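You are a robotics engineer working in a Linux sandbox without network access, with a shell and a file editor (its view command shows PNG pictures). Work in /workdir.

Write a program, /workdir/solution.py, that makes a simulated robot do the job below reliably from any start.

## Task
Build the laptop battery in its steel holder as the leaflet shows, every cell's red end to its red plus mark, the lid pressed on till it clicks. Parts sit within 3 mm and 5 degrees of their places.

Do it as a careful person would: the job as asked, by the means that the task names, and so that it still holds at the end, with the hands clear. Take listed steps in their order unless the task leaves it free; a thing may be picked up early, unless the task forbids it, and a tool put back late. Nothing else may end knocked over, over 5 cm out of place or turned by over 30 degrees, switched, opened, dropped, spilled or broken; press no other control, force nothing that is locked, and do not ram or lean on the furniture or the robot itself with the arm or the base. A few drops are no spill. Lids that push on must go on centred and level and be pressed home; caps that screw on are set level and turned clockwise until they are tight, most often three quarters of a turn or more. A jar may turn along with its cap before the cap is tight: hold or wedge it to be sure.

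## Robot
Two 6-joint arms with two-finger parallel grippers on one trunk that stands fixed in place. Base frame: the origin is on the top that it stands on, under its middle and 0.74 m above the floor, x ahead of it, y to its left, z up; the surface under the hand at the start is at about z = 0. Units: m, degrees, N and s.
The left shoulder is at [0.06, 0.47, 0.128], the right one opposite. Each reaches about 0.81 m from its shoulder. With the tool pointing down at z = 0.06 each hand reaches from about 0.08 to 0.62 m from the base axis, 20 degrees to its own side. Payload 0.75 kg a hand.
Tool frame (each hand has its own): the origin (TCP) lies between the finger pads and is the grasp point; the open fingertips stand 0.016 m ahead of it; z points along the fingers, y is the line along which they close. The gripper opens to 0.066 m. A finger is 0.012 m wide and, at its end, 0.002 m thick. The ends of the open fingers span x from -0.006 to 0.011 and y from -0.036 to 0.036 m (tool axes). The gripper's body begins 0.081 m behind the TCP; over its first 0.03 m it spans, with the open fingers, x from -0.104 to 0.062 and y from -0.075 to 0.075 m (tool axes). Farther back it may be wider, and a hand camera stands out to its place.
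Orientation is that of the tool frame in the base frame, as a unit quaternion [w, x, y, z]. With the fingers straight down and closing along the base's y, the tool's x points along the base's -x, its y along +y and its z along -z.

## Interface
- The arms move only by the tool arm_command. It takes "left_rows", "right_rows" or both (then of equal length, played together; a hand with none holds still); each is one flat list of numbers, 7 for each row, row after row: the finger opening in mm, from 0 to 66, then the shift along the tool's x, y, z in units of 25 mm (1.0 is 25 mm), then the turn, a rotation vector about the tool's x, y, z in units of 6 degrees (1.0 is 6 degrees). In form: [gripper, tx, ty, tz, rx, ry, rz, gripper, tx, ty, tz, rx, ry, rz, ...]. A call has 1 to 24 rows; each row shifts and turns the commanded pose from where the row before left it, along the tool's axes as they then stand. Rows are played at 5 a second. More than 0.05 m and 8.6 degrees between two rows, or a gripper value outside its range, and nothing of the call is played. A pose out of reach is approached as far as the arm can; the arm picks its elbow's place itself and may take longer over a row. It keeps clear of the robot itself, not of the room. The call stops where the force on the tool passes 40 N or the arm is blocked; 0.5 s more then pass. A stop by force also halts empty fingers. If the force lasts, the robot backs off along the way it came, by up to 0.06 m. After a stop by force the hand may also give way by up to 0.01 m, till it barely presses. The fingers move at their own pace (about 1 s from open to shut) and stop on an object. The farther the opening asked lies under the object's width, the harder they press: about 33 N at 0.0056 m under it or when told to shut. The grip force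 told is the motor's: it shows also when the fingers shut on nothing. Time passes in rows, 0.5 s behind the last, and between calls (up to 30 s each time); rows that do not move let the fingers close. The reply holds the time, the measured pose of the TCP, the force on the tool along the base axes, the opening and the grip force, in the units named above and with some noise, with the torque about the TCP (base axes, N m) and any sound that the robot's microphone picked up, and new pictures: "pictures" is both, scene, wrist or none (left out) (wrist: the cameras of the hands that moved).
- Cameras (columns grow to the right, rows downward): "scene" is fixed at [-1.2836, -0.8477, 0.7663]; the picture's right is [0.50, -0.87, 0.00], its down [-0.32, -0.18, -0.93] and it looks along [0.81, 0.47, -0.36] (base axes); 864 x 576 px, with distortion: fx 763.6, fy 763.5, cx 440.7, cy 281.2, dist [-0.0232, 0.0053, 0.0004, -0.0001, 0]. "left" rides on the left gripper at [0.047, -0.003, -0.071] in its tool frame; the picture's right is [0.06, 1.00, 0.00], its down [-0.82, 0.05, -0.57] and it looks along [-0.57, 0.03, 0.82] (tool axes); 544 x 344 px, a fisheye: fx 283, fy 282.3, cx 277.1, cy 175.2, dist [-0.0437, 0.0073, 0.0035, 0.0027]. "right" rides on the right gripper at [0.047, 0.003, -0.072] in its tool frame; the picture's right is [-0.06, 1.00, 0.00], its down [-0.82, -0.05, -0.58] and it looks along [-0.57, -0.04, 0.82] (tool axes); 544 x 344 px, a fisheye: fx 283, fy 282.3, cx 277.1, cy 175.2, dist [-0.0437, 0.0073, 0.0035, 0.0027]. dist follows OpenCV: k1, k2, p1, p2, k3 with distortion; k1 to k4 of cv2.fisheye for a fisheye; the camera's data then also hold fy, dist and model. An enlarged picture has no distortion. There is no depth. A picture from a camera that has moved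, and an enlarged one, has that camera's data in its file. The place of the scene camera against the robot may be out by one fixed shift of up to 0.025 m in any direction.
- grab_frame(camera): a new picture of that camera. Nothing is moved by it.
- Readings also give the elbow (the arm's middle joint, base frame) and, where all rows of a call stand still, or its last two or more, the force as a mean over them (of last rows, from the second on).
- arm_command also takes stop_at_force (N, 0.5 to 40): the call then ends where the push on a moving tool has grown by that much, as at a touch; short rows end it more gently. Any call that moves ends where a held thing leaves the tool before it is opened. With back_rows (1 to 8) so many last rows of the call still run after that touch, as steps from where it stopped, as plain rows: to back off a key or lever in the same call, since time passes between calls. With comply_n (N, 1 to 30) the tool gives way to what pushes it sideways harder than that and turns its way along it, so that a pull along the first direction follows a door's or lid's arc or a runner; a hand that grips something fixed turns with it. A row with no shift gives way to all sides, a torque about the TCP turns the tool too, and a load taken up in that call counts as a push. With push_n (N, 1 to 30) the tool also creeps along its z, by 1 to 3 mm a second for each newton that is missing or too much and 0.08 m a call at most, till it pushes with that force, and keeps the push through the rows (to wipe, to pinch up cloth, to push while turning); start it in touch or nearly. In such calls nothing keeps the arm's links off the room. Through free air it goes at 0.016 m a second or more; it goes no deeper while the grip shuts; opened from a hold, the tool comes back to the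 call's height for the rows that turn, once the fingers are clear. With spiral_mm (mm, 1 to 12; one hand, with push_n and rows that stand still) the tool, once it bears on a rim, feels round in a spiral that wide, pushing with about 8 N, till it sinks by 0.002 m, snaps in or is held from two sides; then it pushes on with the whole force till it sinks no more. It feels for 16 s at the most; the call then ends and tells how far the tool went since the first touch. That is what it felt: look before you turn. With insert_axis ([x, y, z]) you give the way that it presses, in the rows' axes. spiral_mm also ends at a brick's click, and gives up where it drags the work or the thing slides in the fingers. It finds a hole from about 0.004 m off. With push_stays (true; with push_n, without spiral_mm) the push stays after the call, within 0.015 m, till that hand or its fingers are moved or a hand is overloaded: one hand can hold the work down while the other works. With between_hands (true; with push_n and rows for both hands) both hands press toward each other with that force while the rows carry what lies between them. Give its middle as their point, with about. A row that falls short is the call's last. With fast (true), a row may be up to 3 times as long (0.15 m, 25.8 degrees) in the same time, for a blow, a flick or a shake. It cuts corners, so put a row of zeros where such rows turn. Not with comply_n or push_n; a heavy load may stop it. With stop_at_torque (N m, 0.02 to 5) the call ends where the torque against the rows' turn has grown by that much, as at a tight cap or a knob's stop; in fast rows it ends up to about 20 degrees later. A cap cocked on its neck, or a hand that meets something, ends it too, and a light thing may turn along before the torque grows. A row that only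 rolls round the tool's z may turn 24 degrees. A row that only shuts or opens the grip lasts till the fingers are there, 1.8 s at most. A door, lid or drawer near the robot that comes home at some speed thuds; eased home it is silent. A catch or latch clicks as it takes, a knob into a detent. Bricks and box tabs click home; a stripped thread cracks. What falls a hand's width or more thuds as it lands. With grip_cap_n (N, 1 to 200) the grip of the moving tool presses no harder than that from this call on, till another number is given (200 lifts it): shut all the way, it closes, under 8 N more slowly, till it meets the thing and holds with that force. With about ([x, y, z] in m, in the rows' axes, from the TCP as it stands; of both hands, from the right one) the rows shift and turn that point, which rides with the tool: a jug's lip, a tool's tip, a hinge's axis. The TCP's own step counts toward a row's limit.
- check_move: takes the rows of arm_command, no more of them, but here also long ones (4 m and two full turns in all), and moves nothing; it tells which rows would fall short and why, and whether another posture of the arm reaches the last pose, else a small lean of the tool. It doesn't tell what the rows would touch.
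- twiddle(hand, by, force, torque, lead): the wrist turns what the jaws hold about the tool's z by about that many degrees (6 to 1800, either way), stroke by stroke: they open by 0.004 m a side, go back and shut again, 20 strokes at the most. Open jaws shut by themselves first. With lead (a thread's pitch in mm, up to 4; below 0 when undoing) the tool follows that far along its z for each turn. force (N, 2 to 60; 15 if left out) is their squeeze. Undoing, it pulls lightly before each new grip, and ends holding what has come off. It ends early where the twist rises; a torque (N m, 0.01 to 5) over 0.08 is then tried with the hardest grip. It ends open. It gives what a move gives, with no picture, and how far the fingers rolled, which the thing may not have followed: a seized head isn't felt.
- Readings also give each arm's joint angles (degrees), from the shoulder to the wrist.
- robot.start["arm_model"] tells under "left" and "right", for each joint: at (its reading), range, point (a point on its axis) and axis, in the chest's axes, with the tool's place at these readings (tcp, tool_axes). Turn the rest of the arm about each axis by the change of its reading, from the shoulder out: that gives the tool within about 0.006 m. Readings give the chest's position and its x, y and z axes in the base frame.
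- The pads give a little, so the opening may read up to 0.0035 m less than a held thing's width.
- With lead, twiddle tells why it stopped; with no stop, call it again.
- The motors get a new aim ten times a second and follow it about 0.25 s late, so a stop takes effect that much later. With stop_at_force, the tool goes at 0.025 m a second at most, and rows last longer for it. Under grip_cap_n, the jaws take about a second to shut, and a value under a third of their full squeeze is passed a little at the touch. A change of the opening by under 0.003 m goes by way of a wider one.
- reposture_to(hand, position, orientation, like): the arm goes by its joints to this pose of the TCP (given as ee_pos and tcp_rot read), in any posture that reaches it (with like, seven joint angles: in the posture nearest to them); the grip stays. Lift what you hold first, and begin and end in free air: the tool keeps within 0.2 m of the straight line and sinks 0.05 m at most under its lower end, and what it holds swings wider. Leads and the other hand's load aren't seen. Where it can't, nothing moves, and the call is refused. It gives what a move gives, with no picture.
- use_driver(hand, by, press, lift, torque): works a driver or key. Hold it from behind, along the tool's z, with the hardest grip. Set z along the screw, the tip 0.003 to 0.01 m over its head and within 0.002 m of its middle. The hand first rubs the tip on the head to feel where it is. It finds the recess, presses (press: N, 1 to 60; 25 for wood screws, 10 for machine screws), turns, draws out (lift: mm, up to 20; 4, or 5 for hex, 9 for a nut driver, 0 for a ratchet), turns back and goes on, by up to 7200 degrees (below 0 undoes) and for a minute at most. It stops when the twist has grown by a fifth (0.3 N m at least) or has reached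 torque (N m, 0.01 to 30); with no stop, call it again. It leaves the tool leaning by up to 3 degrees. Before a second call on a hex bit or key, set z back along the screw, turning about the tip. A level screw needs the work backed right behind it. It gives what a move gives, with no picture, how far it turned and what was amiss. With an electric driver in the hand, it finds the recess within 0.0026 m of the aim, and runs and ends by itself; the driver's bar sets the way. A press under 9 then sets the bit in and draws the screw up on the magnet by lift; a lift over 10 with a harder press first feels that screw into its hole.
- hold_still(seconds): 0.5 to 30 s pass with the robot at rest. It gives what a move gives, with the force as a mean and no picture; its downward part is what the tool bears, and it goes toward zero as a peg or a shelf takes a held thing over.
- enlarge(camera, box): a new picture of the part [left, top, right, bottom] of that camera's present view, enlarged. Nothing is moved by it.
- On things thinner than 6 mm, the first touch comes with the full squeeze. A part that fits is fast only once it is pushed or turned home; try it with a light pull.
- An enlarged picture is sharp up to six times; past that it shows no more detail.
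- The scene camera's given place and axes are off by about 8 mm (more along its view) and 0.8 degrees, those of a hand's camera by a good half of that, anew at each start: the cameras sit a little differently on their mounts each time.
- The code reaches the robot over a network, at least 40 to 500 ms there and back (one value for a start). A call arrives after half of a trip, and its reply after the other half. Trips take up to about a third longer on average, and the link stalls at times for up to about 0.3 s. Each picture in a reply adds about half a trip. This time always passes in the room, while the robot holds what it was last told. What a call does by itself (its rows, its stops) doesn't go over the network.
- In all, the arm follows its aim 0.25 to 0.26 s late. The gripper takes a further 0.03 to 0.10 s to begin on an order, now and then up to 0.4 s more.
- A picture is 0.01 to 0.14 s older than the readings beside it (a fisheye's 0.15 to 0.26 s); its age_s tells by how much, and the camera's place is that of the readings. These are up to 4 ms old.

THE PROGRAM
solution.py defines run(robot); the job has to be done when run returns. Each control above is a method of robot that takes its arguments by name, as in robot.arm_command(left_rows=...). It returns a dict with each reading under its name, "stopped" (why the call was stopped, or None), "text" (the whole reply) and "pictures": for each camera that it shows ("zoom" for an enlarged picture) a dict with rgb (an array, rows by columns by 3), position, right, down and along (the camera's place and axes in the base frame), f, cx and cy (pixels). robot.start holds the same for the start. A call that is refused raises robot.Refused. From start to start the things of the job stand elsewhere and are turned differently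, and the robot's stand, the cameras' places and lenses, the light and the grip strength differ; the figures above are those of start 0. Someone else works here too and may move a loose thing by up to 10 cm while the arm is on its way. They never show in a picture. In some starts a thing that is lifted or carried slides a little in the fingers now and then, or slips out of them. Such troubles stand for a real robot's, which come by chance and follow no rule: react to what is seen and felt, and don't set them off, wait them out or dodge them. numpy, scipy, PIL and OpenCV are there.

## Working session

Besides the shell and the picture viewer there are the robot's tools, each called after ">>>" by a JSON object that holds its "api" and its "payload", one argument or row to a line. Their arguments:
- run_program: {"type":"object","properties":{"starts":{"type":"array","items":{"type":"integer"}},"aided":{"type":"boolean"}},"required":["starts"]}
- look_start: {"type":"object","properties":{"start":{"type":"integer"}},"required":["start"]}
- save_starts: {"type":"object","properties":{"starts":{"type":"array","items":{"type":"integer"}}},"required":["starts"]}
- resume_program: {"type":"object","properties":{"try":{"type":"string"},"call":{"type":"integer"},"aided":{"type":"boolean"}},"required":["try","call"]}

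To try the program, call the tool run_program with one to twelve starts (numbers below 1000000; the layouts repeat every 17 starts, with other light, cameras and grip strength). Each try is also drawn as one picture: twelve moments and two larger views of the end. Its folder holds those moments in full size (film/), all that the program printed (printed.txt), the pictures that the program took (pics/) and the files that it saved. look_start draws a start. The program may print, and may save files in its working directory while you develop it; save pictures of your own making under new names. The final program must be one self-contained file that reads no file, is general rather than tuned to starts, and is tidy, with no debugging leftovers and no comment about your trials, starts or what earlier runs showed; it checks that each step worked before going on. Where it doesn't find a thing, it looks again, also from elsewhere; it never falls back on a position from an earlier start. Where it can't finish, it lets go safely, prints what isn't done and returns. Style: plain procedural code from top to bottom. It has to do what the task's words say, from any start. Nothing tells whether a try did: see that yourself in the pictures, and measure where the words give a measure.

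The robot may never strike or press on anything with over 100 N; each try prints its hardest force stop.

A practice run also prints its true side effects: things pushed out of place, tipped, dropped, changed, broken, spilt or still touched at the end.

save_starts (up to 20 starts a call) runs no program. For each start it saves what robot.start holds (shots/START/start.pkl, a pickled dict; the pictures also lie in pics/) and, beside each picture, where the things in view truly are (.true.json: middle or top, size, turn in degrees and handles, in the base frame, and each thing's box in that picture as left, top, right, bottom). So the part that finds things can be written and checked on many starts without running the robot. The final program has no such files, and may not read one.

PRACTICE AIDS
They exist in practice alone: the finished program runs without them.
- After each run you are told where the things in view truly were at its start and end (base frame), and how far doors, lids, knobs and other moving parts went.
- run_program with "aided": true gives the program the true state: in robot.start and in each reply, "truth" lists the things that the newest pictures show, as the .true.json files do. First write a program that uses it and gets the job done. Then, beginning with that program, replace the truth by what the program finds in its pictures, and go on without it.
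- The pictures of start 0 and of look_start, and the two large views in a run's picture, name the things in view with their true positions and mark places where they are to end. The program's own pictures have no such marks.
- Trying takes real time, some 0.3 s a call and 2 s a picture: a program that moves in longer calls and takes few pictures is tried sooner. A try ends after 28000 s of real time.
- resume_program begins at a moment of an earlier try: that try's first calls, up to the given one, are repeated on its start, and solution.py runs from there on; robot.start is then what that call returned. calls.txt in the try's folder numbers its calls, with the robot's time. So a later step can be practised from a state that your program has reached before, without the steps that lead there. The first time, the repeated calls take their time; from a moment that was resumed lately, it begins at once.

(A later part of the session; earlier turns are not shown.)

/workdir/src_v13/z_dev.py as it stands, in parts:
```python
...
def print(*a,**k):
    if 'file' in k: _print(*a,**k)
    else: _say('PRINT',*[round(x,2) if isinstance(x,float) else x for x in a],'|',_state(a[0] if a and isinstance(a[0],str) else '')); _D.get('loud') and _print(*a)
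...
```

View /workdir/pics/m2.png

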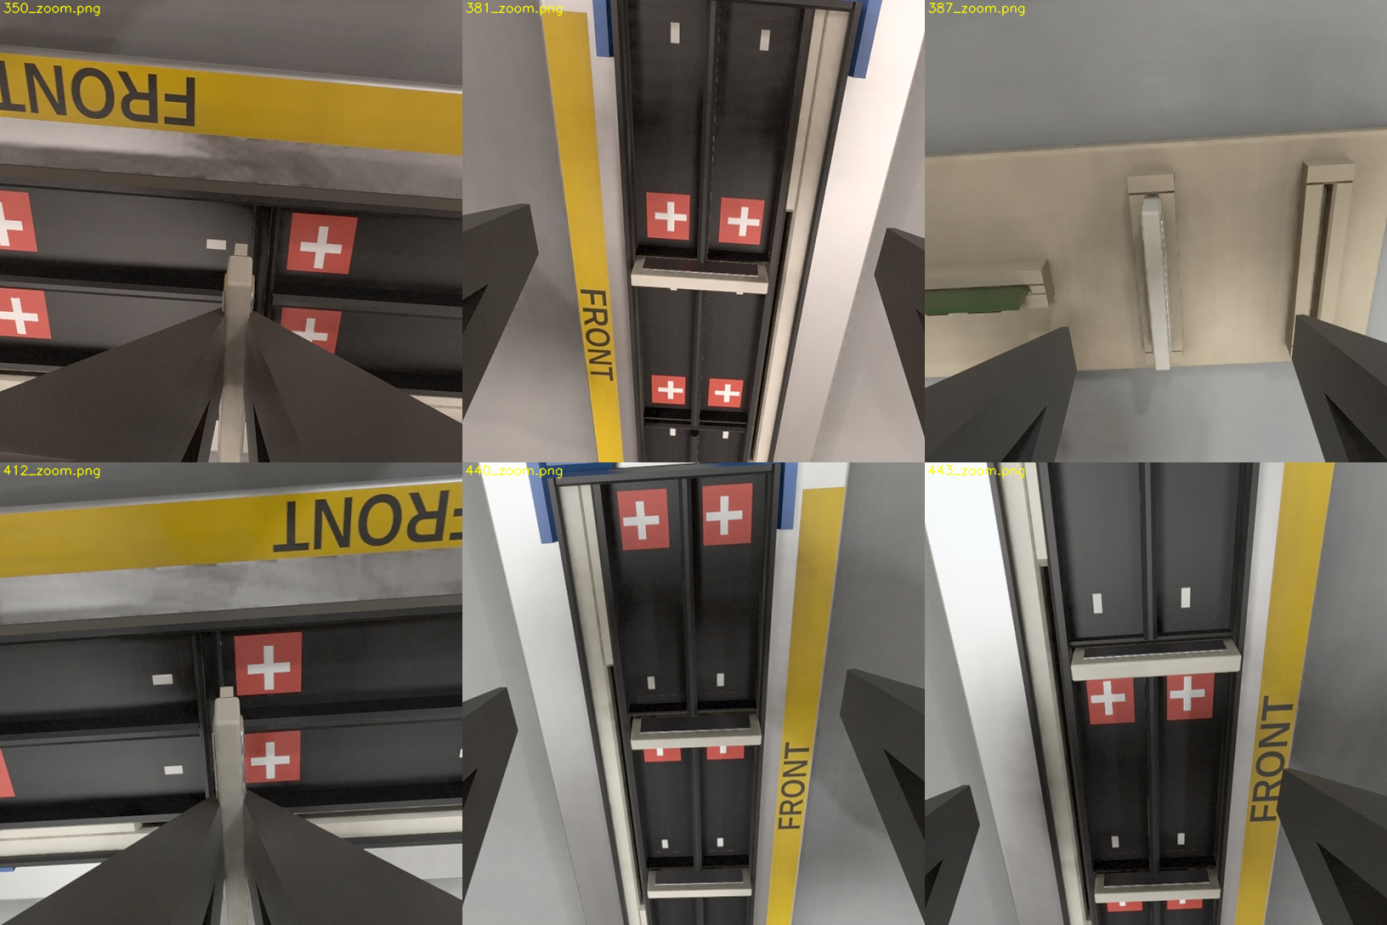

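View /workdir/pics/m3.png

```text
read_image /workdir/pics/m3.png failed: ret.returncode=1, ret.stderr=b'convert: the picture is 1568x4312 pixels; each side may be at most 4096\n'
```

```bash
cd /workdir && cmp solution.py runs/068_start175/solution.py && echo "identical to the version run"; python - <<'E'
import ast,re
s=open('/workdir/solution.py').read(); t=ast.parse(s)
names=[n.name for n in t.body if isinstance(n,ast.FunctionDef)]+[x.id for n in t.body if isinstance(n,ast.Assign) for y in n.targets for x in ast.walk(y) if isinstance(x,ast.Name)]
print('unused:',[n for n in names if len(re.findall(r'\b%s\b'%n,s))<2])
E
grep -nE "open\(|truth|pickle|imwrite|# dev|trial|TODO" solution.py; grep -n "print(" solution.py | cut -c1-110
```

```text
identical to the version run
unused: ['run']
1621:            print("Trouble:", trouble)
1656:        print("The battery is built and its lid has clicked.")
1658:        print(f"Stopped, as {trouble}. Not done:", ", ".join([name for name in SEATS if name not in built
1663:            print(f"The {arm['side']} hand is not clear: {trouble}")
```

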